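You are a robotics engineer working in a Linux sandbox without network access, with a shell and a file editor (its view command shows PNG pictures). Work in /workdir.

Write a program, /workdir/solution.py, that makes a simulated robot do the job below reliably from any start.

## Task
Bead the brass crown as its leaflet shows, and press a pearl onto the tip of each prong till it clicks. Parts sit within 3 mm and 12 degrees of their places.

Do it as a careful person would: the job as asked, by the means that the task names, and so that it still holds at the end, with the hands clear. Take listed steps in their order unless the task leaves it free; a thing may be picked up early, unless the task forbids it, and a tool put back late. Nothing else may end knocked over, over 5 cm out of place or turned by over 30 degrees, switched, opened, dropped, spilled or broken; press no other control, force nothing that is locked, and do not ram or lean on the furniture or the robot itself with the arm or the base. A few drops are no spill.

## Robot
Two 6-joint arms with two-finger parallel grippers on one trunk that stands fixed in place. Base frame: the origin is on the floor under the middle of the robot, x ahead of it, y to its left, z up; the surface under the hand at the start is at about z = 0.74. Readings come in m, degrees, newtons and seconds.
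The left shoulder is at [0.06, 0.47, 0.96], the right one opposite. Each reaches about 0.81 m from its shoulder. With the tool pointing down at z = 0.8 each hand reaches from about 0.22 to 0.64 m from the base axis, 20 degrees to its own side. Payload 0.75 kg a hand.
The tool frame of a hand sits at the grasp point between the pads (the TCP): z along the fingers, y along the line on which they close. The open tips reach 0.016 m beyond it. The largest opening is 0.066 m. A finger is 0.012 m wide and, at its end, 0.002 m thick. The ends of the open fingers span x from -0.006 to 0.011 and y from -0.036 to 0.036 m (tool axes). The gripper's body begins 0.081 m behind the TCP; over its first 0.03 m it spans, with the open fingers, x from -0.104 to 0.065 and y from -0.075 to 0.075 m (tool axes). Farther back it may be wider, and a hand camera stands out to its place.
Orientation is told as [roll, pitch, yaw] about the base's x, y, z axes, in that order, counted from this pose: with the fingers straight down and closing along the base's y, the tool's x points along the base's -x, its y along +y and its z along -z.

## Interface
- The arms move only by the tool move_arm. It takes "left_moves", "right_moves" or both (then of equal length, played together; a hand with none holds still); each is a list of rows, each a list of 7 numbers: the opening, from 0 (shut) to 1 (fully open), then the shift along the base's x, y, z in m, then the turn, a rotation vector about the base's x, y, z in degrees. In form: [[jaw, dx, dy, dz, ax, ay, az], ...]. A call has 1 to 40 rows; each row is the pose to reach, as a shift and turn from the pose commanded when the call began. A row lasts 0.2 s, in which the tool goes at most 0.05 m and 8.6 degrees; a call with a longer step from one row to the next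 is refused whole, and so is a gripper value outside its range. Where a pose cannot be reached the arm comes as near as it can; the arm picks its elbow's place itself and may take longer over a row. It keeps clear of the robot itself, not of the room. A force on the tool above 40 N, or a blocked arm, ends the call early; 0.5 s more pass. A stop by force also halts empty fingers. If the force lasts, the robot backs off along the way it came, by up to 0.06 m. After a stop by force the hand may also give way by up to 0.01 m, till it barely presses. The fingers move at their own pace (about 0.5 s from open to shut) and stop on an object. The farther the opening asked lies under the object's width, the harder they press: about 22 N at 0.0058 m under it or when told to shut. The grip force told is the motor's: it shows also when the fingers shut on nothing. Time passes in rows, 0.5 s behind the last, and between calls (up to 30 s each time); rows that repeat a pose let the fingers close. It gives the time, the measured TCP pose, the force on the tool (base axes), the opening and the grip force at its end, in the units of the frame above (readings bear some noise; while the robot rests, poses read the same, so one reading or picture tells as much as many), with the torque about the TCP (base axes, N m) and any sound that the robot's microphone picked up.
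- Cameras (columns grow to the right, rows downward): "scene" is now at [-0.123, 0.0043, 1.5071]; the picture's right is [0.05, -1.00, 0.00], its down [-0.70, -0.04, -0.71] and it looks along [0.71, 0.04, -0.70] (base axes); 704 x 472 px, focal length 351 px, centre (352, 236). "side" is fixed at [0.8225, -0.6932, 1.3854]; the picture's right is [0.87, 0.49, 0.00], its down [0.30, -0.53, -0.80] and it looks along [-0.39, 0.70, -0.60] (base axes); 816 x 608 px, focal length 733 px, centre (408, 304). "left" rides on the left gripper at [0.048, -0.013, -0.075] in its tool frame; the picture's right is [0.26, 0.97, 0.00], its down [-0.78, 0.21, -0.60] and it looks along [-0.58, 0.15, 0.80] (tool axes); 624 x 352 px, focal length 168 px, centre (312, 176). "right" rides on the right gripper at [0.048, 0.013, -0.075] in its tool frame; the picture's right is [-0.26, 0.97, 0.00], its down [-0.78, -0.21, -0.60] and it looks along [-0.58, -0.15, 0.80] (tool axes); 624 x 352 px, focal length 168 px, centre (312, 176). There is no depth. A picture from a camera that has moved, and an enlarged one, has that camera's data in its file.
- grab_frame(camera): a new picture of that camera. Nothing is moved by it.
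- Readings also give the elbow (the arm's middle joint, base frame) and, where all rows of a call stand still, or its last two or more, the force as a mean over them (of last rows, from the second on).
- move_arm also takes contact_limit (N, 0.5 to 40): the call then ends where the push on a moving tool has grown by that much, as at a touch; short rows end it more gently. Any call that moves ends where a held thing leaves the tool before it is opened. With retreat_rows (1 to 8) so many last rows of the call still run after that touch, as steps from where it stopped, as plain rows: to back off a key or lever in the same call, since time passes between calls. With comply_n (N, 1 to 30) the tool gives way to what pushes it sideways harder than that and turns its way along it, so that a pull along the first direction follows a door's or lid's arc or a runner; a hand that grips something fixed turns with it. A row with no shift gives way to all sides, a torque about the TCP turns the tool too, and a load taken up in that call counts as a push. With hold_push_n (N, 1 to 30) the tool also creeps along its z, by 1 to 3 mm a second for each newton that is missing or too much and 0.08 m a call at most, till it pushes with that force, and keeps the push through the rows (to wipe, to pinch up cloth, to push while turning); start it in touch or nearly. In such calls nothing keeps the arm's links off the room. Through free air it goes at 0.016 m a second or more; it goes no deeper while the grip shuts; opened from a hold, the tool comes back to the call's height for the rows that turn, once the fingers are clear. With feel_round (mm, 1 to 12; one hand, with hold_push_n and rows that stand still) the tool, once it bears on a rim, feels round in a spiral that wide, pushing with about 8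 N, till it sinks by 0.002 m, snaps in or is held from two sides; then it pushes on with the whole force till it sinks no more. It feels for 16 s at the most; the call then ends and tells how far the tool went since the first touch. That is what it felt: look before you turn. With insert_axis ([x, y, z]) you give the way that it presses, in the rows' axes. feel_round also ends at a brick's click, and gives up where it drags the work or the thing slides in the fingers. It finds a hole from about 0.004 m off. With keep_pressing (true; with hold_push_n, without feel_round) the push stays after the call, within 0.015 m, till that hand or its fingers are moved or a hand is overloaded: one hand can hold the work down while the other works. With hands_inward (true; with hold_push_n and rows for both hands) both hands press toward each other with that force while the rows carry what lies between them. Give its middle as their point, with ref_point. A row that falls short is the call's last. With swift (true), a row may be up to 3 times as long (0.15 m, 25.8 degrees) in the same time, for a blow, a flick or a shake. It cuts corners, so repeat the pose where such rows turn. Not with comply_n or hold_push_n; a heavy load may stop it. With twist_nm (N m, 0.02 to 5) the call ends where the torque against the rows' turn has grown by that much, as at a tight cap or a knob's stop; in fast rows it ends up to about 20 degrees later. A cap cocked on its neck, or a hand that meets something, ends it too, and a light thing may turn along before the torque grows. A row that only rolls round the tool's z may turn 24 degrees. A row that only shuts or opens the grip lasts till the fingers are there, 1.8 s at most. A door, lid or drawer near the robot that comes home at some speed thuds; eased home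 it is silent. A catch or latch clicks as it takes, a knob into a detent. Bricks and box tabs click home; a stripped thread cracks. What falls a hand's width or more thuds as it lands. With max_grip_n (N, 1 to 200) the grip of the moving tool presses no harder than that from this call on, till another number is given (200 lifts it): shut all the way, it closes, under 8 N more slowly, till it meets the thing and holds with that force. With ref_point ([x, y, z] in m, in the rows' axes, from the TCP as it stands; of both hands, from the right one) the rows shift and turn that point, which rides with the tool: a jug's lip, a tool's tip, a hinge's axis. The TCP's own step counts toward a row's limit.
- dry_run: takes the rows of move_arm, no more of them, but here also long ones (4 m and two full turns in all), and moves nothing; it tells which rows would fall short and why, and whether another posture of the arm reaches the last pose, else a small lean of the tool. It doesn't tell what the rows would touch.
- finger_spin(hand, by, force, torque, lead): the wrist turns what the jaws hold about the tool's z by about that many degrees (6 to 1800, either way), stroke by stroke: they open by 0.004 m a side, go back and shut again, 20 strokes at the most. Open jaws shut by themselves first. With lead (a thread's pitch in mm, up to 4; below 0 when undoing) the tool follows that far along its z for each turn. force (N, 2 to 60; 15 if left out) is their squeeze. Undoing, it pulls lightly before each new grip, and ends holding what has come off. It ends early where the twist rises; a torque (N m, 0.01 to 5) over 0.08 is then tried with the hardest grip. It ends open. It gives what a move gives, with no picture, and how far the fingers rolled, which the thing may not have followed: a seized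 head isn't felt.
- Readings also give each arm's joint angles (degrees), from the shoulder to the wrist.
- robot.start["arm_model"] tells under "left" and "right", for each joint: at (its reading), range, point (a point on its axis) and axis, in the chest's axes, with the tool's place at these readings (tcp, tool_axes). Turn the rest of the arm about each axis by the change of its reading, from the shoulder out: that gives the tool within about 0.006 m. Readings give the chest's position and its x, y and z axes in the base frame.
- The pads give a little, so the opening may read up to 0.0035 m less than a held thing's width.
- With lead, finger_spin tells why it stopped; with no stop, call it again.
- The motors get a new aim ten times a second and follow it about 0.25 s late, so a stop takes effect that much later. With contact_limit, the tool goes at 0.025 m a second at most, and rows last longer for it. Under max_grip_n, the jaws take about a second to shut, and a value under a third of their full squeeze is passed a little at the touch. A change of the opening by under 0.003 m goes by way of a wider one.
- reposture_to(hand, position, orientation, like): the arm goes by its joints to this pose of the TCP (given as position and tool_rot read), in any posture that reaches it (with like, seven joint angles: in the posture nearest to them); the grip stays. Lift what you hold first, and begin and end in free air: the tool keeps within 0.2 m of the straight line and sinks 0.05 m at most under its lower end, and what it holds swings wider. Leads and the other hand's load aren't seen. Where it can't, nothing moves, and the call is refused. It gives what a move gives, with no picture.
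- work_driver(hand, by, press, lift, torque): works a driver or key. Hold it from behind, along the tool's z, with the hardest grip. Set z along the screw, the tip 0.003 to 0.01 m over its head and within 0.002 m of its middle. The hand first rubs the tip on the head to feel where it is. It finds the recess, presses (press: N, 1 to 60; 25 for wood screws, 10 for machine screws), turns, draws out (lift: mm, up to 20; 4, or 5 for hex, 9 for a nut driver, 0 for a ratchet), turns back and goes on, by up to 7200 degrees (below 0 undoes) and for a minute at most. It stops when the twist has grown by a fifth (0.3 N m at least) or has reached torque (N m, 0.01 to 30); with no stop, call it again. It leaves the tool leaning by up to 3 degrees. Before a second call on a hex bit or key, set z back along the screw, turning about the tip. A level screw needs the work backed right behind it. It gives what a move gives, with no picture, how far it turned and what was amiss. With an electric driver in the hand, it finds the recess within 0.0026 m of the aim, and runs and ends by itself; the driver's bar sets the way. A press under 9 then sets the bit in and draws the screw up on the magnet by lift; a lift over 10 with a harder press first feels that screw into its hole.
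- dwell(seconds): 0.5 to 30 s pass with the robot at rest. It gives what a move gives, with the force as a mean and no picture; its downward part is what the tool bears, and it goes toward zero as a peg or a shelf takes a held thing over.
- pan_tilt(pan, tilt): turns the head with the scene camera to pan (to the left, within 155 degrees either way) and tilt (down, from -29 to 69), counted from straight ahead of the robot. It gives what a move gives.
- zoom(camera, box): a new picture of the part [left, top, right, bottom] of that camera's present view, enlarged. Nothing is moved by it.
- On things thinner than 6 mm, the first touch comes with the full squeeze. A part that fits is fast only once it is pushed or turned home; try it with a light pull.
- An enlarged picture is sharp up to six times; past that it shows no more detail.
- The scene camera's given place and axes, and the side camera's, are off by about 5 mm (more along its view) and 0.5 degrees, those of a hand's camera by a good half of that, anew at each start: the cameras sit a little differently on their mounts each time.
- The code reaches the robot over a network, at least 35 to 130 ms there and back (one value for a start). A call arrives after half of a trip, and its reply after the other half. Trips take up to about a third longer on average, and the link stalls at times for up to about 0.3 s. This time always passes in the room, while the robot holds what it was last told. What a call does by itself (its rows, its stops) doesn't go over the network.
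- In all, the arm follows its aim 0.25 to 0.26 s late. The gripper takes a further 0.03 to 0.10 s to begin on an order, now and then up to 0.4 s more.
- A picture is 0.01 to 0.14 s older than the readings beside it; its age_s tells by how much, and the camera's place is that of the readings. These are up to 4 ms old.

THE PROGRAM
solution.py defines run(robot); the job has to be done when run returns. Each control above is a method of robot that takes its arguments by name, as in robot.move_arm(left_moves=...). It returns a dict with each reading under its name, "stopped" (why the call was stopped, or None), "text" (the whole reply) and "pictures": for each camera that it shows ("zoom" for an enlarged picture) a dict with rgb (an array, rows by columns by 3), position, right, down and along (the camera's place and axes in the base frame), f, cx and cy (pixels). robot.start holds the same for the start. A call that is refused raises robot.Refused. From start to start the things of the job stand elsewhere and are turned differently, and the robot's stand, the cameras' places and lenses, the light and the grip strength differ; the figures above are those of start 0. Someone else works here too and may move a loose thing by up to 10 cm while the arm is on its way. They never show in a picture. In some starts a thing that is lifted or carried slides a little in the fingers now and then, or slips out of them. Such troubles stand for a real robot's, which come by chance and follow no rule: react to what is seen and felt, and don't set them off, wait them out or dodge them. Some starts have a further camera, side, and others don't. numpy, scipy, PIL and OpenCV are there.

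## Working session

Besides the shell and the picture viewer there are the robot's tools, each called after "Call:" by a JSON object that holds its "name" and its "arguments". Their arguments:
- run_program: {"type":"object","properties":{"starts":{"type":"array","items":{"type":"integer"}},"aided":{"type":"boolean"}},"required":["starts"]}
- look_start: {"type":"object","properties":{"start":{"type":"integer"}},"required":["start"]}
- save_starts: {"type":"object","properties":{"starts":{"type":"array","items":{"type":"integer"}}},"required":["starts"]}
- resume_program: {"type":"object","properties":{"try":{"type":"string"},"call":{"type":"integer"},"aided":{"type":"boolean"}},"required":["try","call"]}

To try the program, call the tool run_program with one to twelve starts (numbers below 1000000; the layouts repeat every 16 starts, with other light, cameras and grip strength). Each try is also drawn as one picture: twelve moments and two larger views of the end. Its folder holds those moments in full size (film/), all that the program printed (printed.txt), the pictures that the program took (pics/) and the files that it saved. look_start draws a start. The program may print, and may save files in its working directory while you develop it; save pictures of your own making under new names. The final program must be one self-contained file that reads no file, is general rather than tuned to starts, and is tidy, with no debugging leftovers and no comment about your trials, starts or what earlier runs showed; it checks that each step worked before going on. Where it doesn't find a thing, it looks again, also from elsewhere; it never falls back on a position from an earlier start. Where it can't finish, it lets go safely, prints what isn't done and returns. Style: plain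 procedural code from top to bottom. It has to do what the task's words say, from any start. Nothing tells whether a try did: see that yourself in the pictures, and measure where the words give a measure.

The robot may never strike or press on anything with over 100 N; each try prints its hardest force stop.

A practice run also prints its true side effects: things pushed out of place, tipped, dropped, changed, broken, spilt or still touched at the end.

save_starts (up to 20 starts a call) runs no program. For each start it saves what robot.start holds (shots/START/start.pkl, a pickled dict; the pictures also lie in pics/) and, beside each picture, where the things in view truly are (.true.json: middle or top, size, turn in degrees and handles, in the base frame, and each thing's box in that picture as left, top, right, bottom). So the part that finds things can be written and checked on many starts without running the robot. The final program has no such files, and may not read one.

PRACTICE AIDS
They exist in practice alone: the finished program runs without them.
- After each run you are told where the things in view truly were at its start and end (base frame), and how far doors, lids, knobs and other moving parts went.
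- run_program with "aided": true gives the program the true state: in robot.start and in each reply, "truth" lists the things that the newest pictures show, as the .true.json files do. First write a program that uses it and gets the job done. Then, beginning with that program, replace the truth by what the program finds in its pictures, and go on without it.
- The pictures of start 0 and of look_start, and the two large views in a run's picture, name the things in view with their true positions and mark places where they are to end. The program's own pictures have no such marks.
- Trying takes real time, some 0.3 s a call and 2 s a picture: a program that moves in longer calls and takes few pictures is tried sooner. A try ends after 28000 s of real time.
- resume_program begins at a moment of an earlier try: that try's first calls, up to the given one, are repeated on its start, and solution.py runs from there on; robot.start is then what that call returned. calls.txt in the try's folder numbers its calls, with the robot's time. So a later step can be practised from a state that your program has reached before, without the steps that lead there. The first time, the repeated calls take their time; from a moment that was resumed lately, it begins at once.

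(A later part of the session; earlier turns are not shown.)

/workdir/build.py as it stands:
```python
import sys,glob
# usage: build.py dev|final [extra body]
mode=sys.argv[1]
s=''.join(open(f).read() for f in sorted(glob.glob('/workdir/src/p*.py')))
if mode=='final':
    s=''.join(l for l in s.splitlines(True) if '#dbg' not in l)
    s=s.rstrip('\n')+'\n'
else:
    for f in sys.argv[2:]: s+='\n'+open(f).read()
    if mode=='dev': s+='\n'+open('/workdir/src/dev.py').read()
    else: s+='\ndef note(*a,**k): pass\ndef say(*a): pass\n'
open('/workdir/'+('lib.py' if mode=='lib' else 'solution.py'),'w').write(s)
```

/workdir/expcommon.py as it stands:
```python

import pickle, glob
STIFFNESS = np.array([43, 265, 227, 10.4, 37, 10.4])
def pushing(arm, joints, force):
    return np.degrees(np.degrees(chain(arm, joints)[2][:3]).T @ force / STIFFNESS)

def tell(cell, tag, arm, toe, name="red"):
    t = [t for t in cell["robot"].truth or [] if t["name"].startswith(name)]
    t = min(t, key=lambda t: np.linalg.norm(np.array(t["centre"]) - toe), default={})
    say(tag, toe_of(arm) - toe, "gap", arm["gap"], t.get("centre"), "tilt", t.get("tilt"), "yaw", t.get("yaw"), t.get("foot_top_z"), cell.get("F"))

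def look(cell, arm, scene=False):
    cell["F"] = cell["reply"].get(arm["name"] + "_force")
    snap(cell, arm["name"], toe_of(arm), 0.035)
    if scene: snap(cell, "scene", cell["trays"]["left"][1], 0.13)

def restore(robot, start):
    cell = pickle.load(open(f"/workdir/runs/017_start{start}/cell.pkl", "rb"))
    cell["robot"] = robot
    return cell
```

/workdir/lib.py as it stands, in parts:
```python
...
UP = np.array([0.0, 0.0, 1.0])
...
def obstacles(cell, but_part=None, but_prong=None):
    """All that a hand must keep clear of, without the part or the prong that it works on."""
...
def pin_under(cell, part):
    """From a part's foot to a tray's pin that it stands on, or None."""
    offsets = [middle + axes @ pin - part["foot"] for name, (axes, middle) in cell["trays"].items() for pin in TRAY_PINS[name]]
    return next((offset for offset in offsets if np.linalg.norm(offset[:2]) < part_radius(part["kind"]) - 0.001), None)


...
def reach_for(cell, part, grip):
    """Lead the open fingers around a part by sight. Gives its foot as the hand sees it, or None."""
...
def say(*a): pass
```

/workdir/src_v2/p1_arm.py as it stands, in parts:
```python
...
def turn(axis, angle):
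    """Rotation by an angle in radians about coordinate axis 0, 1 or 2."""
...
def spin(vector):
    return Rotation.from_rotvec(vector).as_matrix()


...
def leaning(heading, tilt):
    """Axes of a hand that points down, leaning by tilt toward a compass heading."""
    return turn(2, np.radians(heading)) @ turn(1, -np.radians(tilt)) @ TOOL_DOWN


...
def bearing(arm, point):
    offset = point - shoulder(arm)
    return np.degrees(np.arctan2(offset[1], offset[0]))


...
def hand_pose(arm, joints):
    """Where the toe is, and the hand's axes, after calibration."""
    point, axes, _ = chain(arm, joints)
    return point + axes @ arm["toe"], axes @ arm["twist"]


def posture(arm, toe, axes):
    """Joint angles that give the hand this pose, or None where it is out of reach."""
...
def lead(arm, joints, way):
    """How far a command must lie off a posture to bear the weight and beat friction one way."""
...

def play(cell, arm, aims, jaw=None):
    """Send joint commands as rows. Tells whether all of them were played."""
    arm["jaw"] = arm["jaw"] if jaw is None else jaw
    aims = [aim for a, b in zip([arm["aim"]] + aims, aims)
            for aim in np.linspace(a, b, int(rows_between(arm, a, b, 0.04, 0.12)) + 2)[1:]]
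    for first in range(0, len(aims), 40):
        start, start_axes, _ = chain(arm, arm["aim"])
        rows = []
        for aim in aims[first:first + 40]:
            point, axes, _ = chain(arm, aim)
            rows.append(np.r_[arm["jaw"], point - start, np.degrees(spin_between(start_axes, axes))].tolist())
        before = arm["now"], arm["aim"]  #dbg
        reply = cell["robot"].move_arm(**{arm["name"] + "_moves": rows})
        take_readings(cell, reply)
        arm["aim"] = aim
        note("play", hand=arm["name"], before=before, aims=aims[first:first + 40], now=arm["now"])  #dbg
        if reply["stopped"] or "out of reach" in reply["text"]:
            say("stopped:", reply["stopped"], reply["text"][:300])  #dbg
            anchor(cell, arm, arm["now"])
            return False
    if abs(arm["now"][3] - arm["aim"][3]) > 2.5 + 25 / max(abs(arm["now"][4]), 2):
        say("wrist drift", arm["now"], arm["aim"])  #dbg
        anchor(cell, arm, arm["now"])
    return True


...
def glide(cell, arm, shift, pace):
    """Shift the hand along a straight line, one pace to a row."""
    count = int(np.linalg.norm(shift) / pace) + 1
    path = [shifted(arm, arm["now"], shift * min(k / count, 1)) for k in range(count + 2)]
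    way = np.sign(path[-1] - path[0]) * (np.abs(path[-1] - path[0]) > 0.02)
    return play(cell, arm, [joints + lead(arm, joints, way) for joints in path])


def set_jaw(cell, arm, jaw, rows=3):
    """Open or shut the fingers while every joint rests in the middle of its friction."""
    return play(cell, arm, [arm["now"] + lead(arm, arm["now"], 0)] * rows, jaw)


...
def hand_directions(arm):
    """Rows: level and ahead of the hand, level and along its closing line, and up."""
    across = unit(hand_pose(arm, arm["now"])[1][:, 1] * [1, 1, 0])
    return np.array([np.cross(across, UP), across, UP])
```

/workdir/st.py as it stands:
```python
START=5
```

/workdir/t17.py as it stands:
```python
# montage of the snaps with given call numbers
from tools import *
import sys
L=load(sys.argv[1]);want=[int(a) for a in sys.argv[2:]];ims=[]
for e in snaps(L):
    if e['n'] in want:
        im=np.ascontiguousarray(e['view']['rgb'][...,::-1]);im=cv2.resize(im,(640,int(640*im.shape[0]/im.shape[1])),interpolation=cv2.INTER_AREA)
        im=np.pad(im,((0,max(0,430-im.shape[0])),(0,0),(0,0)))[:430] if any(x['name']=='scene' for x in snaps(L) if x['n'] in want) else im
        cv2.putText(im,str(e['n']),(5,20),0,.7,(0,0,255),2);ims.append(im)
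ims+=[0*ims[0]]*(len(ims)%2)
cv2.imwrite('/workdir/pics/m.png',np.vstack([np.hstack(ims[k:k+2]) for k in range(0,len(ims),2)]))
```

View /workdir/pics/m.png

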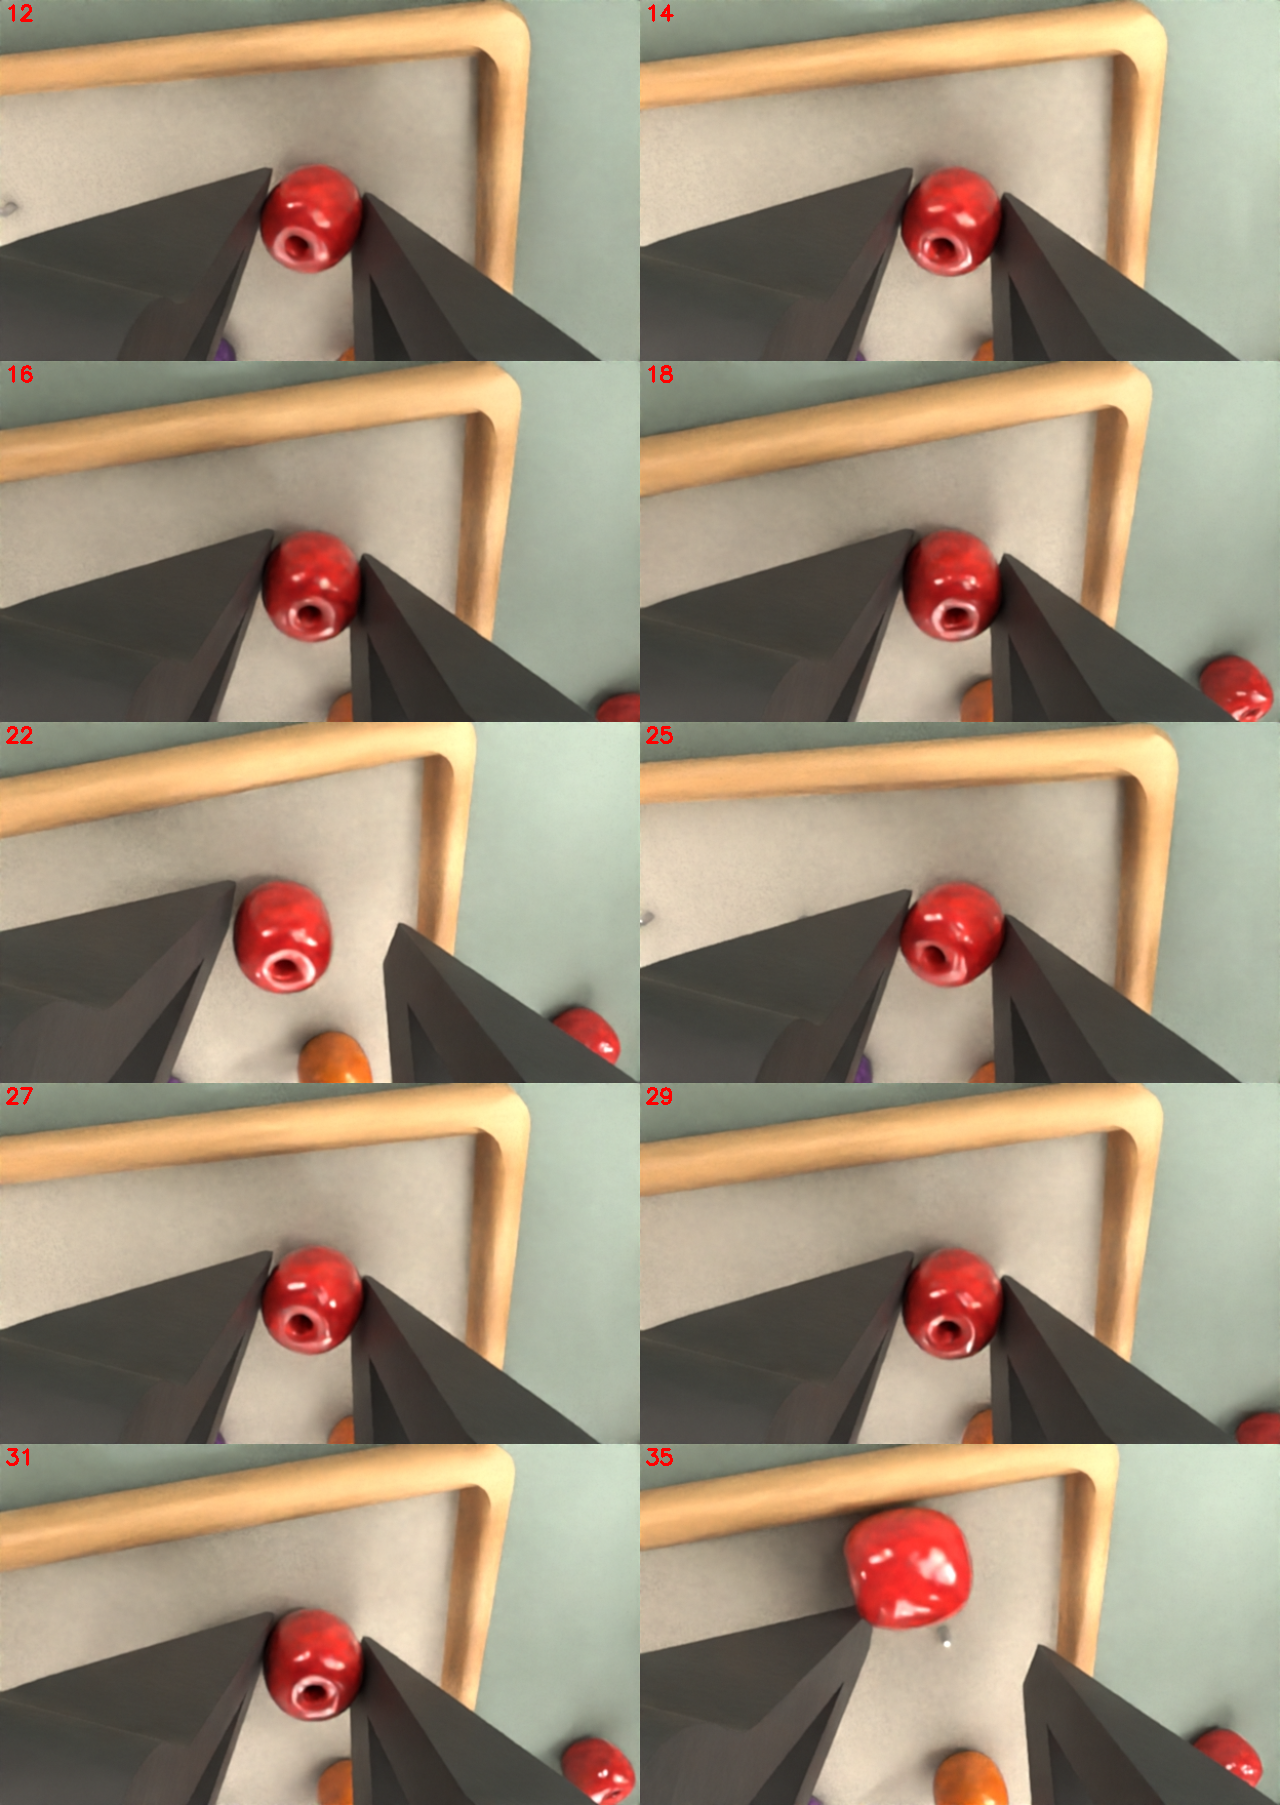

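```bash
cd /workdir && python3 - <<'EOF'
import re
s=open('src/p1_arm.py').read()
s=s.replace('def play(cell, arm, aims, jaw=None):','def play(cell, arm, aims, jaw=None, **options):')
s=s.replace('move_arm(**{arm["name"] + "_moves": rows})','move_arm(**{arm["name"] + "_moves": rows}, **options)')
open('src/p1_arm.py','w').write(s)
EOF
cat > expF.py <<'EOF'
def run(robot):
    global grip_offset
    cell = restore(robot, START)
    part = next(p for p in cell["parts"] if p["kind"] in ("red", "green", "blue") and pin_under(cell, p) is not None)
    pin = pin_under(cell, part)
    arm = cell["arms"]["left"]
    def grip_offset(kind, heading, tilt): return 0.0035 * UP - 0.0035 * turn(2, np.radians(heading))[:, 0]
    walls = obstacles(cell, but_part=part)
    b = bearing(arm, part["foot"]); p = np.degrees(np.arctan2(pin[1], pin[0])) + (0 if SIDEWAYS else 90)
    heading = b + (p - b + 90) % 180 - 90
    for tilt in (4, 6, 8, 10, 12, 14):
        grip = dict(arm=arm, heading=heading, tilt=tilt, foot=part["foot"], jaw=0.5, joints=posture(arm, part["foot"] + grip_offset(0, heading, 0), leaning(heading, tilt)))
        if grip["joints"] is not None: break
    say("pin", pin, part["kind"], part["foot"], grip["tilt"], grip["heading"], b)
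    foot = reach_for(cell, part, grip)
    toe, axes = hand_pose(arm, arm["now"])
    centre = foot + 0.0097 * UP
    ahead, across, _ = hand_directions(arm)
    side = 1 if pin @ across > 0 else -1
    def at(angle):
        roll = spin(side * np.radians(angle) * ahead)
        return posture(arm, centre + roll @ (toe - centre), roll @ axes)
    def rock(a, b, press, **kw):
        path = [at(x) for x in list(np.linspace(a, b, int(abs(b - a) / STEP) + 1)) + [b]]
        way = np.sign(path[-1] - path[0]) * (np.abs(path[-1] - path[0]) > 0.1)
        play(cell, arm, [p + lead(arm, p, way) + pushing(arm, p, -press * UP) for p in path], **kw)
    set_jaw(cell, arm, 0, rows=4)
    look(cell, arm)
    tell(cell, "grip", arm, toe); say(cell["reply"].get("left_grip_force"))
    angle = 0
    for stroke in range(STROKES):
        rock(angle, -AMP, PRESS if SIDEWAYS else 4, max_grip_n=200 if SIDEWAYS else 4)
        look(cell, arm)
        tell(cell, "back", arm, toe)
        play(cell, arm, [arm["aim"]] * 3, max_grip_n=200)
        rock(-AMP, AMP, PRESS)
        angle = AMP
        look(cell, arm)
        tell(cell, "forth", arm, toe)
        if arm["gap"] < 0.01: return
    rock(angle, 0, 0, max_grip_n=200 if SIDEWAYS else 4)
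    play(cell, arm, [arm["aim"]] * 3, max_grip_n=200)
    look(cell, arm)
    tell(cell, "middle", arm, toe)
    glide(cell, arm, 0.016 * UP, 0.004)
    look(cell, arm, True)
    tell(cell, "lift", arm, toe)
EOF
echo "START=5;SIDEWAYS=0;STROKES=4;AMP=18;PRESS=10;STEP=3" > st.py; python3 build.py dev expcommon.py st.py expF.py
cat > show.sh <<'EOF'
r=$(ls runs | tail -1); r=${1:-$r}; echo $r; cut -c1-150 runs/$r/say.txt | grep -v '^left\|^right\| see '; grep -A12 Traceback runs/$r/printed.txt
EOF
```

```text
(no output)
```

Call:
{"name": "resume_program", "arguments": {"try": "017_start5", "call": 18, "aided": true}}

```text
start 5: the program ran to its end; ended at 103 s after 40 calls; force stops 0; side effects: crown red is still touched; picture: runs/019_start5/film.png
truly, at the start (base frame, m): blue crown bead middle [0.432, 0.099, 0.747], turned 105.0 degrees; green crown bead middle [0.449, -0.008, 0.747], turned 128.0 degrees; red crown bead middle [0.339, 0.136, 0.749], turned -117.0 degrees; green crown bead middle [0.547, 0.389, 0.747], turned 155.0 degrees; red crown bead middle [0.526, 0.256, 0.756], turned 54.0 degrees; yellow crown bead middle [0.446, -0.067, 0.745], turned -53.0 degrees; red crown bead middle [0.599, 0.338, 0.749], turned 74.0 degrees; green crown bead middle [0.439, 0.146, 0.747], turned -96.0 degrees; blue crown bead middle [0.477, 0.357, 0.747], turned -35.0 degrees; pearl middle [0.451, -0.427, 0.747], turned -97.0 degrees; pearl middle [0.525, -0.439, 0.747], turned 62.0 degrees; pearl middle [0.565, -0.431, 0.747], turned 44.0 degrees; pearl middle [0.408, -0.133, 0.747], turned 129.0 degrees; pearl middle [0.349, -0.256, 0.747], turned 147.0 degrees; pearl middle [0.44, -0.186, 0.747], turned -72.0 degrees; pearl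 middle [0.659, -0.171, 0.747], turned -122.0 degrees
truly, at the end (base frame, m): blue crown bead middle [0.432, 0.099, 0.747], turned 105.0 degrees; green crown bead middle [0.449, -0.008, 0.747], turned 128.0 degrees; red crown bead middle [0.339, 0.136, 0.749], turned -117.0 degrees; green crown bead middle [0.547, 0.389, 0.747], turned 155.0 degrees; red crown bead middle [0.523, 0.258, 0.772], turned 46.0 degrees; yellow crown bead middle [0.446, -0.067, 0.745], turned -53.0 degrees; red crown bead middle [0.599, 0.338, 0.749], turned 74.0 degrees; green crown bead middle [0.439, 0.146, 0.747], turned -96.0 degrees; blue crown bead middle [0.477, 0.357, 0.747], turned -35.0 degrees; pearl middle [0.451, -0.427, 0.747], turned -97.0 degrees; pearl middle [0.525, -0.439, 0.747], turned 62.0 degrees; pearl middle [0.565, -0.431, 0.747], turned 44.0 degrees; pearl middle [0.408, -0.133, 0.747], turned 129.0 degrees; pearl middle [0.349, -0.256, 0.747], turned 147.0 degrees; pearl middle [0.44, -0.186, 0.747], turned -72.0 degrees; pearl middle [0.659, -0.171, 0.747], turned -122.0 degrees
wall 173 cpu 4
```

```bash
cd /workdir && sh show.sh
```

```text
019_start5
   0 pin [1.9 4.0 -6.0] red [525.2 269.6 746.0] 4 -25.7405 -23.3078
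  12 before grip [1.1 -0.3 0.8]
  14 grip [-0.3 0.2 0.1] gap 0.0176 [0.526, 0.257, 0.756] tilt 0 yaw 54.0000 [0.747, 0.766] [-2.2, 1.6, -0.1]
  14 None
  16 back [-1.4 -0.8 -0.5] gap 0.0198 [0.525, 0.256, 0.757] tilt 9 yaw 57.0000 [0.746, 0.768] [-10.3, 3.1, 8.6]
  19 forth [-4.7 0.3 1.0] gap 0.0179 [0.523, 0.256, 0.756] tilt 4 yaw 53.0000 [0.746, 0.766] [-8.4, 6.9, 10.4]
  21 back [-1.0 -0.9 -0.3] gap 0.0201 [0.525, 0.257, 0.757] tilt 8 yaw 62.0000 [0.746, 0.768] [-10.3, 2.3, 10.8]
  24 forth [-4.7 -0.2 1.0] gap 0.0185 [0.523, 0.255, 0.756] tilt 4 yaw 63.0000 [0.746, 0.766] [-8.6, 7.2, 10.6]
  26 back [-0.1 -1.1 -0.7] gap 0.0193 [0.525, 0.257, 0.759] tilt 19 yaw 45.0000 [0.747, 0.771] [-11.3, 2.9, 9.4]
  29 forth [-5.4 -0.6 1.1] gap 0.0172 [0.521, 0.254, 0.758] tilt 13 yaw 47.0000 [0.746, 0.77] [-10.3, 7.2, 10.8]
  31 back [0.0 -0.5 -0.5] gap 0.0185 [0.526, 0.258, 0.76] tilt 15 yaw 45.0000 [0.748, 0.772] [-10.6, 2.2, 7.4]
  34 forth [-4.8 -1.0 1.2] gap 0.0174 [0.521, 0.253, 0.76] tilt 22 yaw 47.0000 [0.746, 0.774] [-6.5, 6.1, 8.4]
  37 middle [-1.5 0.8 -0.4] gap 0.0172 [0.524, 0.257, 0.76] tilt 10 yaw 46.0000 [0.748, 0.771] [1.0, -0.9, -4.4]
  40 lift [-3.4 1.6 11.8] gap 0.0172 [0.523, 0.258, 0.772] tilt 10 yaw 46.0000 [0.761, 0.783] [2.1, -0.4, -7.6]
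```

```bash
cd /workdir && python3 t17.py 019_start5 14 16 19 21 26 29 31 34 37 39
```

```text
(no output)
```

View /workdir/pics/m.png

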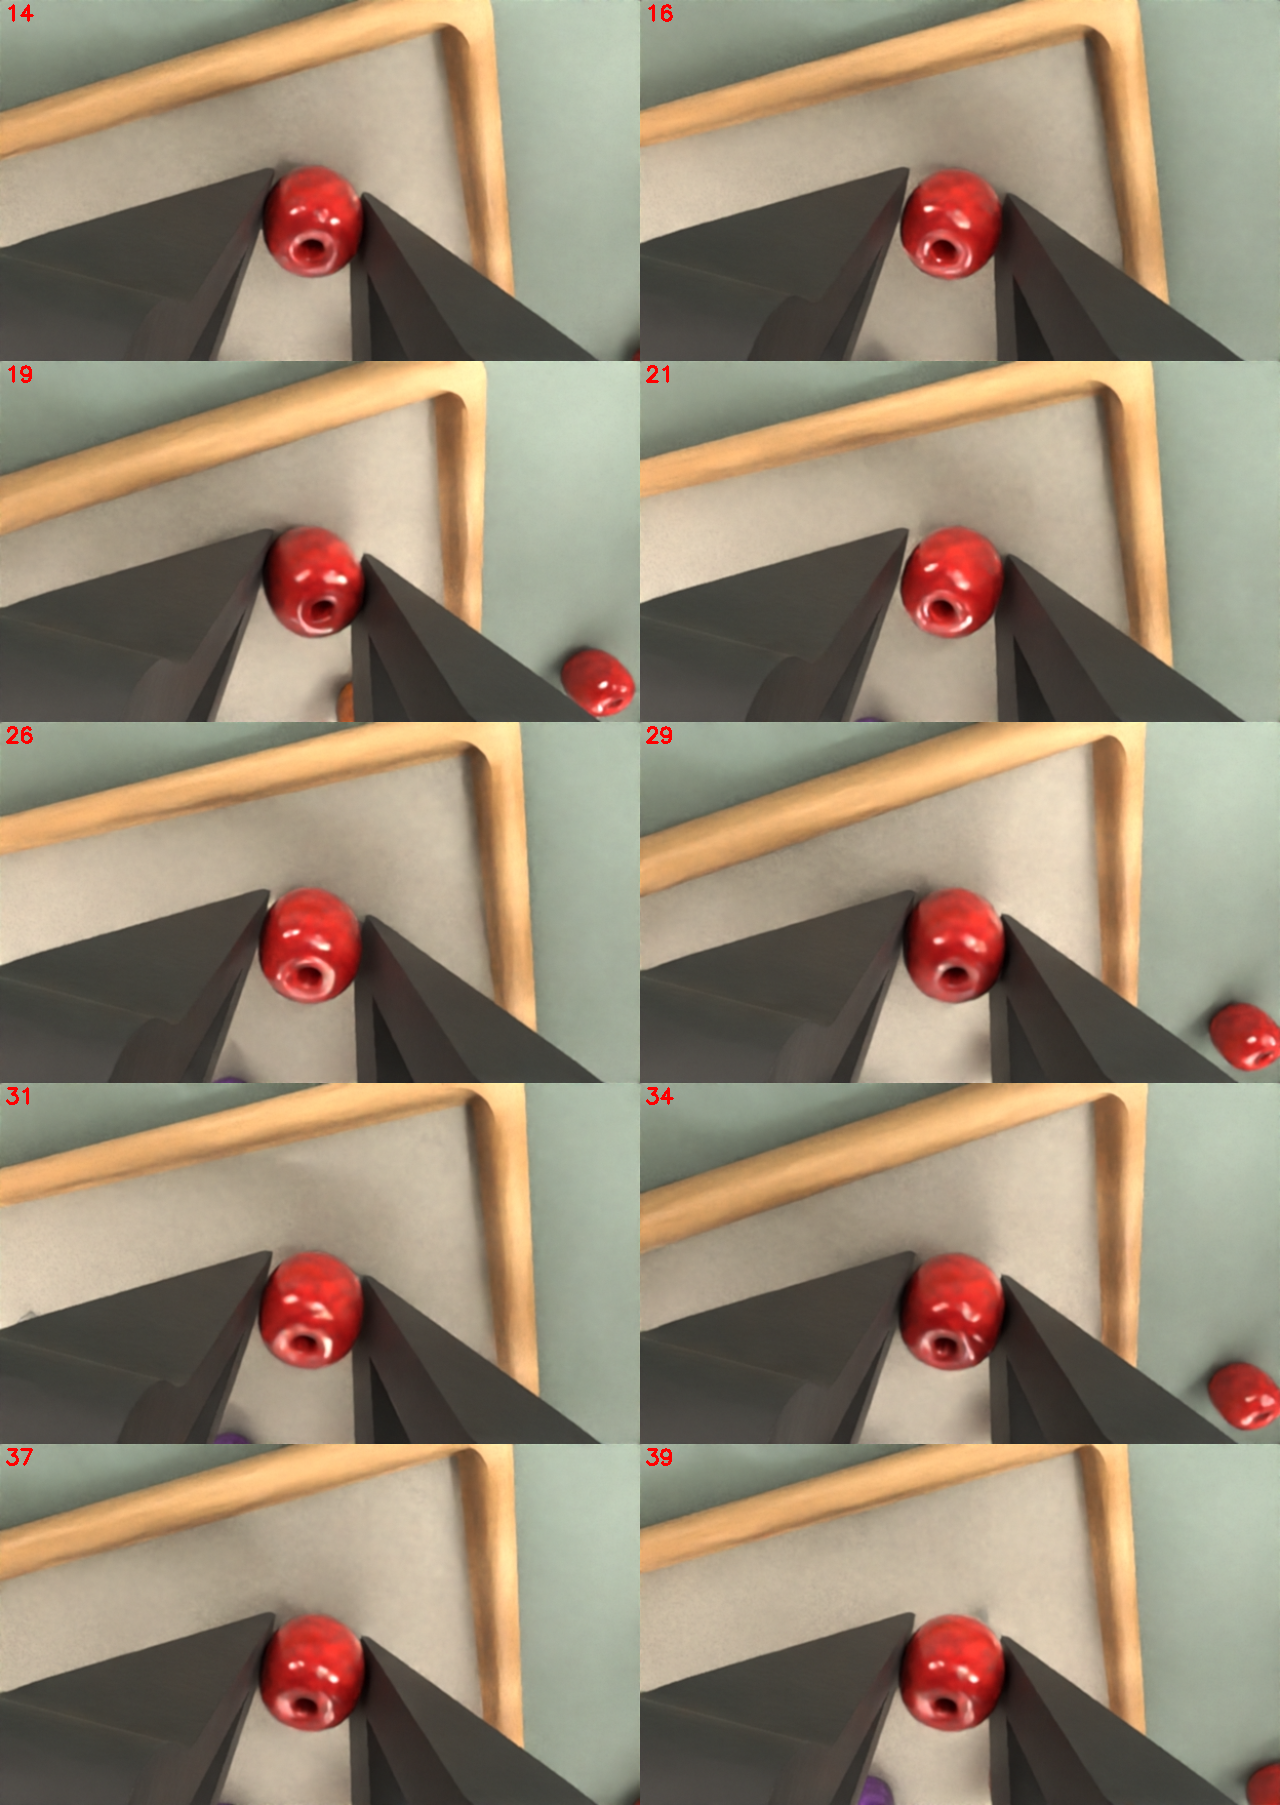

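```bash
cd /workdir && echo "START=0;SIDEWAYS=0;STROKES=5;AMP=18;PRESS=10;STEP=3" > st.py; python3 build.py dev expcommon.py st.py expF.py
```

```text
(no output)
```

Call:
{"name": "resume_program", "arguments": {"try": "017_start0", "call": 18, "aided": true}}

```text
start 0: the program ran to its end; ended at 57 s after 12 calls; force stops 0; side effects: crown red is still touched; picture: runs/020_start0/film.png
truly, at the start (base frame, m): blue crown bead middle [0.414, 0.231, 0.747], turned -51.0 degrees; green crown bead middle [0.465, 0.237, 0.747], turned 153.0 degrees; red crown bead middle [0.388, 0.153, 0.749], turned 123.0 degrees; green crown bead middle [0.602, 0.353, 0.747], turned 108.0 degrees; red crown bead middle [0.435, -0.115, 0.749], turned -16.0 degrees; yellow crown bead middle [0.458, 0.307, 0.745], turned -120.0 degrees; red crown bead middle [0.579, 0.165, 0.756], turned 46.0 degrees; green crown bead middle [0.661, 0.337, 0.747], turned 171.0 degrees; blue crown bead middle [0.457, 0.076, 0.747], turned 129.0 degrees; pearl middle [0.61, -0.303, 0.753], turned -147.0 degrees; pearl middle [0.528, -0.3, 0.753], turned 169.0 degrees; pearl middle [0.426, -0.294, 0.747], turned 79.0 degrees; pearl middle [0.654, -0.236, 0.753], turned -150.0 degrees; pearl middle [0.438, -0.249, 0.747], turned -5.0 degrees; pearl middle [0.427, -0.159, 0.747], turned 171.0 degrees; pearl middle [0.416, -0.381, 0.747], turned 136.0 degrees
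truly, at the end (base frame, m): blue crown bead middle [0.414, 0.231, 0.747], turned -51.0 degrees; green crown bead middle [0.465, 0.237, 0.747], turned 153.0 degrees; red crown bead middle [0.388, 0.153, 0.749], turned 123.0 degrees; green crown bead middle [0.602, 0.353, 0.747], turned 108.0 degrees; red crown bead middle [0.435, -0.115, 0.749], turned -16.0 degrees; yellow crown bead middle [0.458, 0.307, 0.745], turned -120.0 degrees; red crown bead middle [0.578, 0.165, 0.756], turned 52.0 degrees; green crown bead middle [0.661, 0.337, 0.747], turned 171.0 degrees; blue crown bead middle [0.457, 0.076, 0.747], turned 129.0 degrees; pearl middle [0.61, -0.303, 0.753], turned -147.0 degrees; pearl middle [0.528, -0.3, 0.753], turned 169.0 degrees; pearl middle [0.426, -0.294, 0.747], turned 79.0 degrees; pearl middle [0.654, -0.236, 0.753], turned -150.0 degrees; pearl middle [0.438, -0.249, 0.747], turned -5.0 degrees; pearl middle [0.427, -0.159, 0.747], turned 171.0 degrees; pearl middle [0.416, -0.381, 0.747], turned 136.0 degrees
Traceback (most recent call last):
  File "solution.py", line 1504, in run
    try: _run(_W(robot))
         ~~~~^^^^^^^^^^^
  File "solution.py", line 1459, in run
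    rock(angle, -AMP, PRESS if SIDEWAYS else 4, max_grip_n=200 if SIDEWAYS else 4)
    ~~~~^^^^^^^^^^^^^^^^^^^^^^^^^^^^^^^^^^^^^^^^^^^^^^^^^^^^^^^^^^^^^^^^^^^^^^^^^^
  File "solution.py", line 1452, in rock
    way = np.sign(path[-1] - path[0]) * (np.abs(path[-1] - path[0]) > 0.1)
                  ~~~~~~~~~^~~~~~~~~
TypeError: unsupported operand type(s) for -: 'NoneType' and 'NoneType'

wall 36 cpu 2
```

```bash
cd /workdir && sh show.sh; echo "START=10;SIDEWAYS=0;STROKES=5;AMP=18;PRESS=10;STEP=3" > st.py; python3 build.py dev expcommon.py st.py expF.py
```

```text
020_start0
   0 pin [-1.6 -4.5 -6.0] red [577.5 159.8 746.0] 4 -19.3027 -30.9438
  10 before grip [-0.0 0.6 -0.9]
  12 grip [-0.1 0.8 -0.8] gap 0.0181 [0.578, 0.165, 0.756] tilt 0 yaw 52.0000 [0.746, 0.765] [0.9, -0.7, -0.1]
  12 None
Traceback (most recent call last):
  File "solution.py", line 1504, in run
    try: _run(_W(robot))
         ~~~~^^^^^^^^^^^
  File "solution.py", line 1459, in run
    rock(angle, -AMP, PRESS if SIDEWAYS else 4, max_grip_n=200 if SIDEWAYS else 4)
    ~~~~^^^^^^^^^^^^^^^^^^^^^^^^^^^^^^^^^^^^^^^^^^^^^^^^^^^^^^^^^^^^^^^^^^^^^^^^^^
  File "solution.py", line 1452, in rock
    way = np.sign(path[-1] - path[0]) * (np.abs(path[-1] - path[0]) > 0.1)
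                  ~~~~~~~~~^~~~~~~~~
TypeError: unsupported operand type(s) for -: 'NoneType' and 'NoneType'

wall 36 cpu 2
```

Call:
{"name": "resume_program", "arguments": {"try": "017_start10", "call": 18, "aided": true}}

```text
start 10: the program ran to its end; ended at 56 s after 12 calls; force stops 0; side effects: crown red is still touched; picture: runs/021_start10/film.png
truly, at the start (base frame, m): blue crown bead middle [0.701, 0.291, 0.747], turned 83.0 degrees; green crown bead middle [0.53, 0.299, 0.753], turned 48.0 degrees; red crown bead middle [0.415, 0.012, 0.749], turned -14.0 degrees; green crown bead middle [0.43, 0.387, 0.747], turned 77.0 degrees; red crown bead middle [0.619, 0.272, 0.756], turned -94.0 degrees; yellow crown bead middle [0.568, 0.446, 0.745], turned 104.0 degrees; red crown bead middle [0.635, 0.449, 0.749], turned -78.0 degrees; green crown bead middle [0.41, 0.051, 0.747], turned 117.0 degrees; blue crown bead middle [0.433, 0.263, 0.747], turned -119.0 degrees; pearl middle [0.572, -0.076, 0.747], turned -66.0 degrees; pearl middle [0.352, -0.129, 0.747], turned 24.0 degrees; pearl middle [0.503, -0.376, 0.747], turned -73.0 degrees; pearl middle [0.583, -0.346, 0.747], turned -137.0 degrees; pearl middle [0.614, -0.211, 0.753], turned -114.0 degrees; pearl middle [0.452, -0.285, 0.747], turned -67.0 degrees; pearl middle [0.525, -0.259, 0.753], turned 11.0 degrees
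truly, at the end (base frame, m): blue crown bead middle [0.701, 0.291, 0.747], turned 83.0 degrees; green crown bead middle [0.528, 0.293, 0.753], turned 52.0 degrees; red crown bead middle [0.415, 0.012, 0.749], turned -14.0 degrees; green crown bead middle [0.43, 0.387, 0.747], turned 77.0 degrees; red crown bead middle [0.619, 0.272, 0.756], turned -89.0 degrees; yellow crown bead middle [0.568, 0.446, 0.745], turned 104.0 degrees; red crown bead middle [0.635, 0.449, 0.749], turned -78.0 degrees; green crown bead middle [0.41, 0.051, 0.747], turned 117.0 degrees; blue crown bead middle [0.433, 0.263, 0.747], turned -119.0 degrees; pearl middle [0.572, -0.076, 0.747], turned -66.0 degrees; pearl middle [0.352, -0.129, 0.747], turned 24.0 degrees; pearl middle [0.503, -0.376, 0.747], turned -73.0 degrees; pearl middle [0.583, -0.346, 0.747], turned -137.0 degrees; pearl middle [0.614, -0.211, 0.753], turned -114.0 degrees; pearl middle [0.452, -0.285, 0.747], turned -67.0 degrees; pearl middle [0.525, -0.259, 0.753], turned 11.0 degrees
Traceback (most recent call last):
  File "solution.py", line 1504, in run
    try: _run(_W(robot))
         ~~~~^^^^^^^^^^^
  File "solution.py", line 1459, in run
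    rock(angle, -AMP, PRESS if SIDEWAYS else 4, max_grip_n=200 if SIDEWAYS else 4)
    ~~~~^^^^^^^^^^^^^^^^^^^^^^^^^^^^^^^^^^^^^^^^^^^^^^^^^^^^^^^^^^^^^^^^^^^^^^^^^^
  File "solution.py", line 1452, in rock
    way = np.sign(path[-1] - path[0]) * (np.abs(path[-1] - path[0]) > 0.1)
                  ~~~~~~~~~^~~~~~~~~
TypeError: unsupported operand type(s) for -: 'float' and 'NoneType'

wall 33 cpu 2
```

```bash
cd /workdir && sh show.sh
```

```text
021_start10
   0 pin [-6.1 -4.9 -6.0] red [621.1 268.9 746.0] 4 -51.1684 -19.7219
  10 before grip [1.9 0.4 1.4]
  12 grip [0.2 0.2 0.1] gap 0.0173 [0.619, 0.272, 0.756] tilt 3 yaw -89.0000 [0.746, 0.767] [16.1, -6.0, -0.2]
  12 None
Traceback (most recent call last):
  File "solution.py", line 1504, in run
    try: _run(_W(robot))
         ~~~~^^^^^^^^^^^
  File "solution.py", line 1459, in run
    rock(angle, -AMP, PRESS if SIDEWAYS else 4, max_grip_n=200 if SIDEWAYS else 4)
    ~~~~^^^^^^^^^^^^^^^^^^^^^^^^^^^^^^^^^^^^^^^^^^^^^^^^^^^^^^^^^^^^^^^^^^^^^^^^^^
  File "solution.py", line 1452, in rock
    way = np.sign(path[-1] - path[0]) * (np.abs(path[-1] - path[0]) > 0.1)
                  ~~~~~~~~~^~~~~~~~~
TypeError: unsupported operand type(s) for -: 'float' and 'NoneType'

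wall 33 cpu 2
```

```bash
cd /workdir && python3 - <<'EOF'
s=open('expF.py').read()
s=s.replace('''return 0.0035 * UP - 0.0035 * turn(2, np.radians(heading))[:, 0]''','''return 0.0097 * UP + leaning(heading, tilt) @ np.array([0.0055, 0, 0.0055])''')
s=s.replace('''    for tilt in (4, 6, 8, 10, 12, 14):''','''    if HEADING is not None: heading = b + HEADING
    for tilt in range(4, 40, 2):''')
s=s.replace('''grip_offset(0, heading, 0)''','''grip_offset(0, heading, tilt)''')
s=s.replace('''        if grip["joints"] is not None: break''','''        if all(posture(arm, part["foot"] + [0.015, -0.005, 0], spin(np.radians(a) * turn(2, np.radians(heading))[:, 0]) @ leaning(heading, tilt)) is not None for a in (-AMP, AMP)): break''')
open('expF.py','w').write(s)
EOF
echo "START=0;SIDEWAYS=0;STROKES=5;AMP=18;PRESS=10;STEP=3;HEADING=None" > st.py; python3 build.py dev expcommon.py st.py expF.py
```

```text
(no output)
```

Call:
{"name": "resume_program", "arguments": {"try": "017_start0", "call": 18, "aided": true}}

```text
start 0: the program ran to its end; ended at 79 s after 27 calls; force stops 0; side effects: crown beads is still touched; picture: runs/022_start0/film.png
truly, at the start (base frame, m): blue crown bead middle [0.414, 0.231, 0.747], turned -51.0 degrees; green crown bead middle [0.465, 0.237, 0.747], turned 153.0 degrees; red crown bead middle [0.388, 0.153, 0.749], turned 123.0 degrees; green crown bead middle [0.602, 0.353, 0.747], turned 108.0 degrees; red crown bead middle [0.435, -0.115, 0.749], turned -16.0 degrees; yellow crown bead middle [0.458, 0.307, 0.745], turned -120.0 degrees; red crown bead middle [0.579, 0.165, 0.756], turned 46.0 degrees; green crown bead middle [0.661, 0.337, 0.747], turned 171.0 degrees; blue crown bead middle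 [0.457, 0.076, 0.747], turned 129.0 degrees; pearl middle [0.61, -0.303, 0.753], turned -147.0 degrees; pearl middle [0.528, -0.3, 0.753], turned 169.0 degrees; pearl middle [0.426, -0.294, 0.747], turned 79.0 degrees; pearl middle [0.654, -0.236, 0.753], turned -150.0 degrees; pearl middle [0.438, -0.249, 0.747], turned -5.0 degrees; pearl middle [0.427, -0.159, 0.747], turned 171.0 degrees; pearl middle [0.416, -0.381, 0.747], turned 136.0 degrees
truly, at the end (base frame, m): blue crown bead middle [0.414, 0.231, 0.747], turned -51.0 degrees; green crown bead middle [0.462, 0.237, 0.747], turned 156.0 degrees; red crown bead middle [0.388, 0.153, 0.749], turned 123.0 degrees; green crown bead middle [0.602, 0.353, 0.747], turned 108.0 degrees; red crown bead middle [0.435, -0.115, 0.749], turned -16.0 degrees; yellow crown bead middle [0.458, 0.307, 0.745], turned -120.0 degrees; red crown bead middle [0.556, 0.175, 0.756], turned 54.0 degrees; green crown bead middle [0.661, 0.337, 0.747], turned 171.0 degrees; blue crown bead middle [0.457, 0.076, 0.747], turned 129.0 degrees; pearl middle [0.61, -0.303, 0.753], turned -147.0 degrees; pearl middle [0.528, -0.3, 0.753], turned 169.0 degrees; pearl middle [0.426, -0.294, 0.747], turned 79.0 degrees; pearl middle [0.654, -0.236, 0.753], turned -150.0 degrees; pearl middle [0.438, -0.249, 0.747], turned -5.0 degrees; pearl middle [0.427, -0.159, 0.747], turned 171.0 degrees; pearl middle [0.416, -0.381, 0.747], turned 136.0 degrees
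wall 126 cpu 3
```

```bash
cd /workdir && sh show.sh; sed -i 's/START=0/START=10/' st.py; python3 build.py dev expcommon.py st.py expF.py
```

```text
022_start0
   0 pin [-1.6 -4.5 -6.0] red [577.5 159.8 746.0] 16 -19.3027 -30.9438
   9 before grip [-0.3 0.1 0.1]
  11 grip [0.5 -0.2 -0.1] gap 0.0179 [0.579, 0.165, 0.756] tilt 1 yaw 52.0000 [0.746, 0.765] [6.3, -4.8, -0.5]
  11 None
  13 back [0.6 1.4 1.0] gap 0.0192 [0.578, 0.163, 0.756] tilt 3 yaw 54.0000 [0.746, 0.766] [-8.0, 9.0, 5.6]
  16 forth [-4.4 -2.8 1.7] gap 0.0185 [0.575, 0.165, 0.756] tilt 2 yaw 53.0000 [0.746, 0.765] [12.7, -7.1, 6.6]
  18 back [0.9 2.2 0.8] gap 0.0190 [0.574, 0.166, 0.756] tilt 6 yaw 53.0000 [0.745, 0.767] [-12.0, 10.8, 9.1]
  21 forth [-3.8 -2.2 2.0] gap 0.0184 [0.57, 0.168, 0.756] tilt 1 yaw 55.0000 [0.746, 0.765] [13.3, -9.1, 4.9]
  22 stopped: stopped in row 2 (left hand): the held thing left the tool; the commanded pose is now the measured one time: 72.4
  24 back [-2.6 -0.7 -0.2] gap 0.0006 [0.561, 0.175, 0.756] tilt 1 yaw 54.0000 [0.746, 0.765] [-7.5, 3.3, -0.8]
  27 forth [-5.9 0.9 -1.0] gap 0.0002 [0.556, 0.175, 0.756] tilt 2 yaw 54.0000 [0.746, 0.766] [6.8, -3.6, 7.7]
```

Call:
{"name": "resume_program", "arguments": {"try": "017_start10", "call": 18, "aided": true}}

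```text
start 10: the program ran to its end; ended at 99 s after 40 calls; force stops 0; side effects: crown red is still touched; picture: runs/023_start10/film.png
truly, at the start (base frame, m): blue crown bead middle [0.701, 0.291, 0.747], turned 83.0 degrees; green crown bead middle [0.53, 0.299, 0.753], turned 48.0 degrees; red crown bead middle [0.415, 0.012, 0.749], turned -14.0 degrees; green crown bead middle [0.43, 0.387, 0.747], turned 77.0 degrees; red crown bead middle [0.619, 0.272, 0.756], turned -94.0 degrees; yellow crown bead middle [0.568, 0.446, 0.745], turned 104.0 degrees; red crown bead middle [0.635, 0.449, 0.749], turned -78.0 degrees; green crown bead middle [0.41, 0.051, 0.747], turned 117.0 degrees; blue crown bead middle [0.433, 0.263, 0.747], turned -119.0 degrees; pearl middle [0.572, -0.076, 0.747], turned -66.0 degrees; pearl middle [0.352, -0.129, 0.747], turned 24.0 degrees; pearl middle [0.503, -0.376, 0.747], turned -73.0 degrees; pearl middle [0.583, -0.346, 0.747], turned -137.0 degrees; pearl middle [0.614, -0.211, 0.753], turned -114.0 degrees; pearl middle [0.452, -0.285, 0.747], turned -67.0 degrees; pearl middle [0.525, -0.259, 0.753], turned 11.0 degrees
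truly, at the end (base frame, m): blue crown bead middle [0.701, 0.291, 0.747], turned 83.0 degrees; green crown bead middle [0.525, 0.283, 0.753], turned 57.0 degrees; red crown bead middle [0.415, 0.012, 0.749], turned -14.0 degrees; green crown bead middle [0.43, 0.387, 0.747], turned 77.0 degrees; red crown bead middle [0.613, 0.276, 0.766], turned -74.0 degrees; yellow crown bead middle [0.568, 0.446, 0.745], turned 104.0 degrees; red crown bead middle [0.635, 0.449, 0.749], turned -78.0 degrees; green crown bead middle [0.41, 0.051, 0.747], turned 117.0 degrees; blue crown bead middle [0.433, 0.263, 0.747], turned -119.0 degrees; pearl middle [0.572, -0.076, 0.747], turned -66.0 degrees; pearl middle [0.352, -0.129, 0.747], turned 24.0 degrees; pearl middle [0.503, -0.376, 0.747], turned -73.0 degrees; pearl middle [0.583, -0.346, 0.747], turned -137.0 degrees; pearl middle [0.614, -0.211, 0.753], turned -114.0 degrees; pearl middle [0.452, -0.285, 0.747], turned -67.0 degrees; pearl middle [0.525, -0.259, 0.753], turned 11.0 degrees
wall 187 cpu 4
```

```bash
cd /workdir && sh show.sh
```

```text
023_start10
   0 pin [-6.1 -4.9 -6.0] red [621.1 268.9 746.0] 26 -51.1684 -19.7219
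   7 before grip [0.7 -0.3 -0.1]
   9 grip [-0.1 -0.1 -0.0] gap 0.0177 [0.619, 0.271, 0.757] tilt 3 yaw -87.0000 [0.746, 0.767] [-4.4, 0.7, -0.1]
   9 None
  11 back [-1.6 4.5 -4.0] gap 0.0179 [0.616, 0.271, 0.758] tilt 19 yaw -85.0000 [0.744, 0.771] [13.1, -3.5, 0.0]
  14 forth [-2.5 1.4 1.5] gap 0.0180 [0.617, 0.274, 0.756] tilt 5 yaw -85.0000 [0.745, 0.766] [-15.5, 1.1, 21.5]
  16 back [-1.0 5.5 -4.1] gap 0.0184 [0.615, 0.273, 0.758] tilt 19 yaw -73.0000 [0.745, 0.771] [11.4, -3.3, -1.1]
  19 forth [-0.8 3.3 1.7] gap 0.0181 [0.618, 0.277, 0.757] tilt 13 yaw -75.0000 [0.745, 0.769] [-12.1, 1.2, 19.7]
  21 back [-1.0 5.3 -4.2] gap 0.0187 [0.615, 0.273, 0.758] tilt 19 yaw -74.0000 [0.746, 0.771] [11.4, -3.1, 0.5]
  24 forth [-0.9 3.5 1.7] gap 0.0175 [0.618, 0.277, 0.757] tilt 13 yaw -75.0000 [0.745, 0.769] [-11.0, 1.0, 20.4]
  26 back [-1.5 5.6 -3.8] gap 0.0187 [0.614, 0.273, 0.758] tilt 18 yaw -74.0000 [0.746, 0.771] [12.7, -3.2, -0.6]
  29 forth [-0.8 3.2 1.8] gap 0.0179 [0.619, 0.276, 0.757] tilt 13 yaw -76.0000 [0.745, 0.769] [-12.9, 0.4, 20.4]
  31 back [-0.9 4.8 -4.0] gap 0.0186 [0.615, 0.273, 0.758] tilt 18 yaw -74.0000 [0.746, 0.771] [12.9, -3.8, 0.2]
  34 forth [-1.3 3.8 1.6] gap 0.0179 [0.618, 0.277, 0.757] tilt 13 yaw -75.0000 [0.745, 0.769] [-12.5, 1.5, 19.8]
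  37 middle [-1.6 2.0 -2.7] gap 0.0179 [0.617, 0.275, 0.757] tilt 2 yaw -74.0000 [0.747, 0.766] [16.0, -2.6, -7.8]
  40 lift [-5.8 3.7 6.7] gap 0.0179 [0.613, 0.276, 0.766] tilt 1 yaw -74.0000 [0.756, 0.776] [6.0, -1.6, -7.7]
```

```bash
cd /workdir && echo "START=0;SIDEWAYS=1;STROKES=5;AMP=16;PRESS=6;STEP=4;HEADING=-40" > st.py; python3 build.py dev expcommon.py st.py expF.py
```

```text
(no output)
```

Call:
{"name": "resume_program", "arguments": {"try": "017_start0", "call": 18, "aided": true}}

```text
start 0: the program ran to its end; ended at 80 s after 29 calls; force stops 0; side effects: crown beads is still touched; picture: runs/024_start0/film.png
truly, at the start (base frame, m): blue crown bead middle [0.414, 0.231, 0.747], turned -51.0 degrees; green crown bead middle [0.465, 0.237, 0.747], turned 153.0 degrees; red crown bead middle [0.388, 0.153, 0.749], turned 123.0 degrees; green crown bead middle [0.602, 0.353, 0.747], turned 108.0 degrees; red crown bead middle [0.435, -0.115, 0.749], turned -16.0 degrees; yellow crown bead middle [0.458, 0.307, 0.745], turned -120.0 degrees; red crown bead middle [0.579, 0.165, 0.756], turned 46.0 degrees; green crown bead middle [0.661, 0.337, 0.747], turned 171.0 degrees; blue crown bead middle [0.457, 0.076, 0.747], turned 129.0 degrees; pearl middle [0.61, -0.303, 0.753], turned -147.0 degrees; pearl middle [0.528, -0.3, 0.753], turned 169.0 degrees; pearl middle [0.426, -0.294, 0.747], turned 79.0 degrees; pearl middle [0.654, -0.236, 0.753], turned -150.0 degrees; pearl middle [0.438, -0.249, 0.747], turned -5.0 degrees; pearl middle [0.427, -0.159, 0.747], turned 171.0 degrees; pearl middle [0.416, -0.381, 0.747], turned 136.0 degrees
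truly, at the end (base frame, m): blue crown bead middle [0.414, 0.231, 0.747], turned -51.0 degrees; green crown bead middle [0.465, 0.237, 0.747], turned 153.0 degrees; red crown bead middle [0.388, 0.153, 0.749], turned 123.0 degrees; green crown bead middle [0.602, 0.353, 0.747], turned 108.0 degrees; red crown bead middle [0.435, -0.115, 0.749], turned -16.0 degrees; yellow crown bead middle [0.458, 0.307, 0.745], turned -120.0 degrees; red crown bead middle [0.567, 0.188, 0.757], turned 50.0 degrees; green crown bead middle [0.661, 0.337, 0.747], turned 171.0 degrees; blue crown bead middle [0.457, 0.076, 0.747], turned 129.0 degrees; pearl middle [0.61, -0.303, 0.753], turned -147.0 degrees; pearl middle [0.528, -0.3, 0.753], turned 169.0 degrees; pearl middle [0.426, -0.294, 0.747], turned 79.0 degrees; pearl middle [0.654, -0.236, 0.753], turned -150.0 degrees; pearl middle [0.438, -0.249, 0.747], turned -5.0 degrees; pearl middle [0.427, -0.159, 0.747], turned 171.0 degrees; pearl middle [0.416, -0.381, 0.747], turned 136.0 degrees
wall 119 cpu 2
```

```bash
cd /workdir && sh show.sh; echo "START=5;SIDEWAYS=1;STROKES=5;AMP=16;PRESS=10;STEP=4;HEADING=80" > st.py; python3 build.py dev expcommon.py st.py expF.py
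```

```text
024_start0
   0 pin [-1.6 -4.5 -6.0] red [577.5 159.8 746.0] 34 -70.9438 -30.9438
   6 before grip [-0.1 0.2 -0.6]
   8 grip [1.4 0.0 -0.1] gap 0.0175 [0.58, 0.165, 0.756] tilt 1 yaw 40.0000 [0.746, 0.765] [4.5, -2.2, -0.1]
   8 None
  10 back [-0.6 1.3 -0.9] gap 0.0180 [0.577, 0.166, 0.756] tilt 13 yaw 40.0000 [0.744, 0.769] [13.8, -6.4, 0.7]
  13 forth [0.6 1.4 1.9] gap 0.0183 [0.58, 0.168, 0.756] tilt 1 yaw 39.0000 [0.746, 0.765] [-10.7, 2.8, 21.0]
  15 back [-1.1 3.0 -1.1] gap 0.0178 [0.576, 0.169, 0.756] tilt 14 yaw 39.0000 [0.744, 0.769] [11.5, -4.2, 0.0]
  18 forth [1.5 2.0 2.0] gap 0.0182 [0.579, 0.171, 0.756] tilt 1 yaw 39.0000 [0.746, 0.765] [-10.1, 1.8, 14.8]
  20 back [-0.3 3.1 -0.9] gap 0.0180 [0.576, 0.171, 0.757] tilt 14 yaw 39.0000 [0.744, 0.769] [11.5, -3.6, 0.2]
  23 forth [-0.3 1.1 1.4] gap 0.0177 [0.577, 0.173, 0.756] tilt 11 yaw 44.0000 [0.744, 0.768] [-12.4, 4.2, 15.2]
  25 back [-2.4 0.2 -1.3] gap 0.0141 [0.568, 0.182, 0.757] tilt 17 yaw 51.0000 [0.744, 0.77] [9.9, -4.6, 0.6]
  26 stopped: stopped in row 3 (left hand): the held thing left the tool; the commanded pose is now the measured one time: 76.0
  29 forth [-2.5 -0.5 -0.2] gap 0.0000 [0.567, 0.188, 0.757] tilt 15 yaw 51.0000 [0.744, 0.769] [-10.1, 1.9, 12.6]
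```

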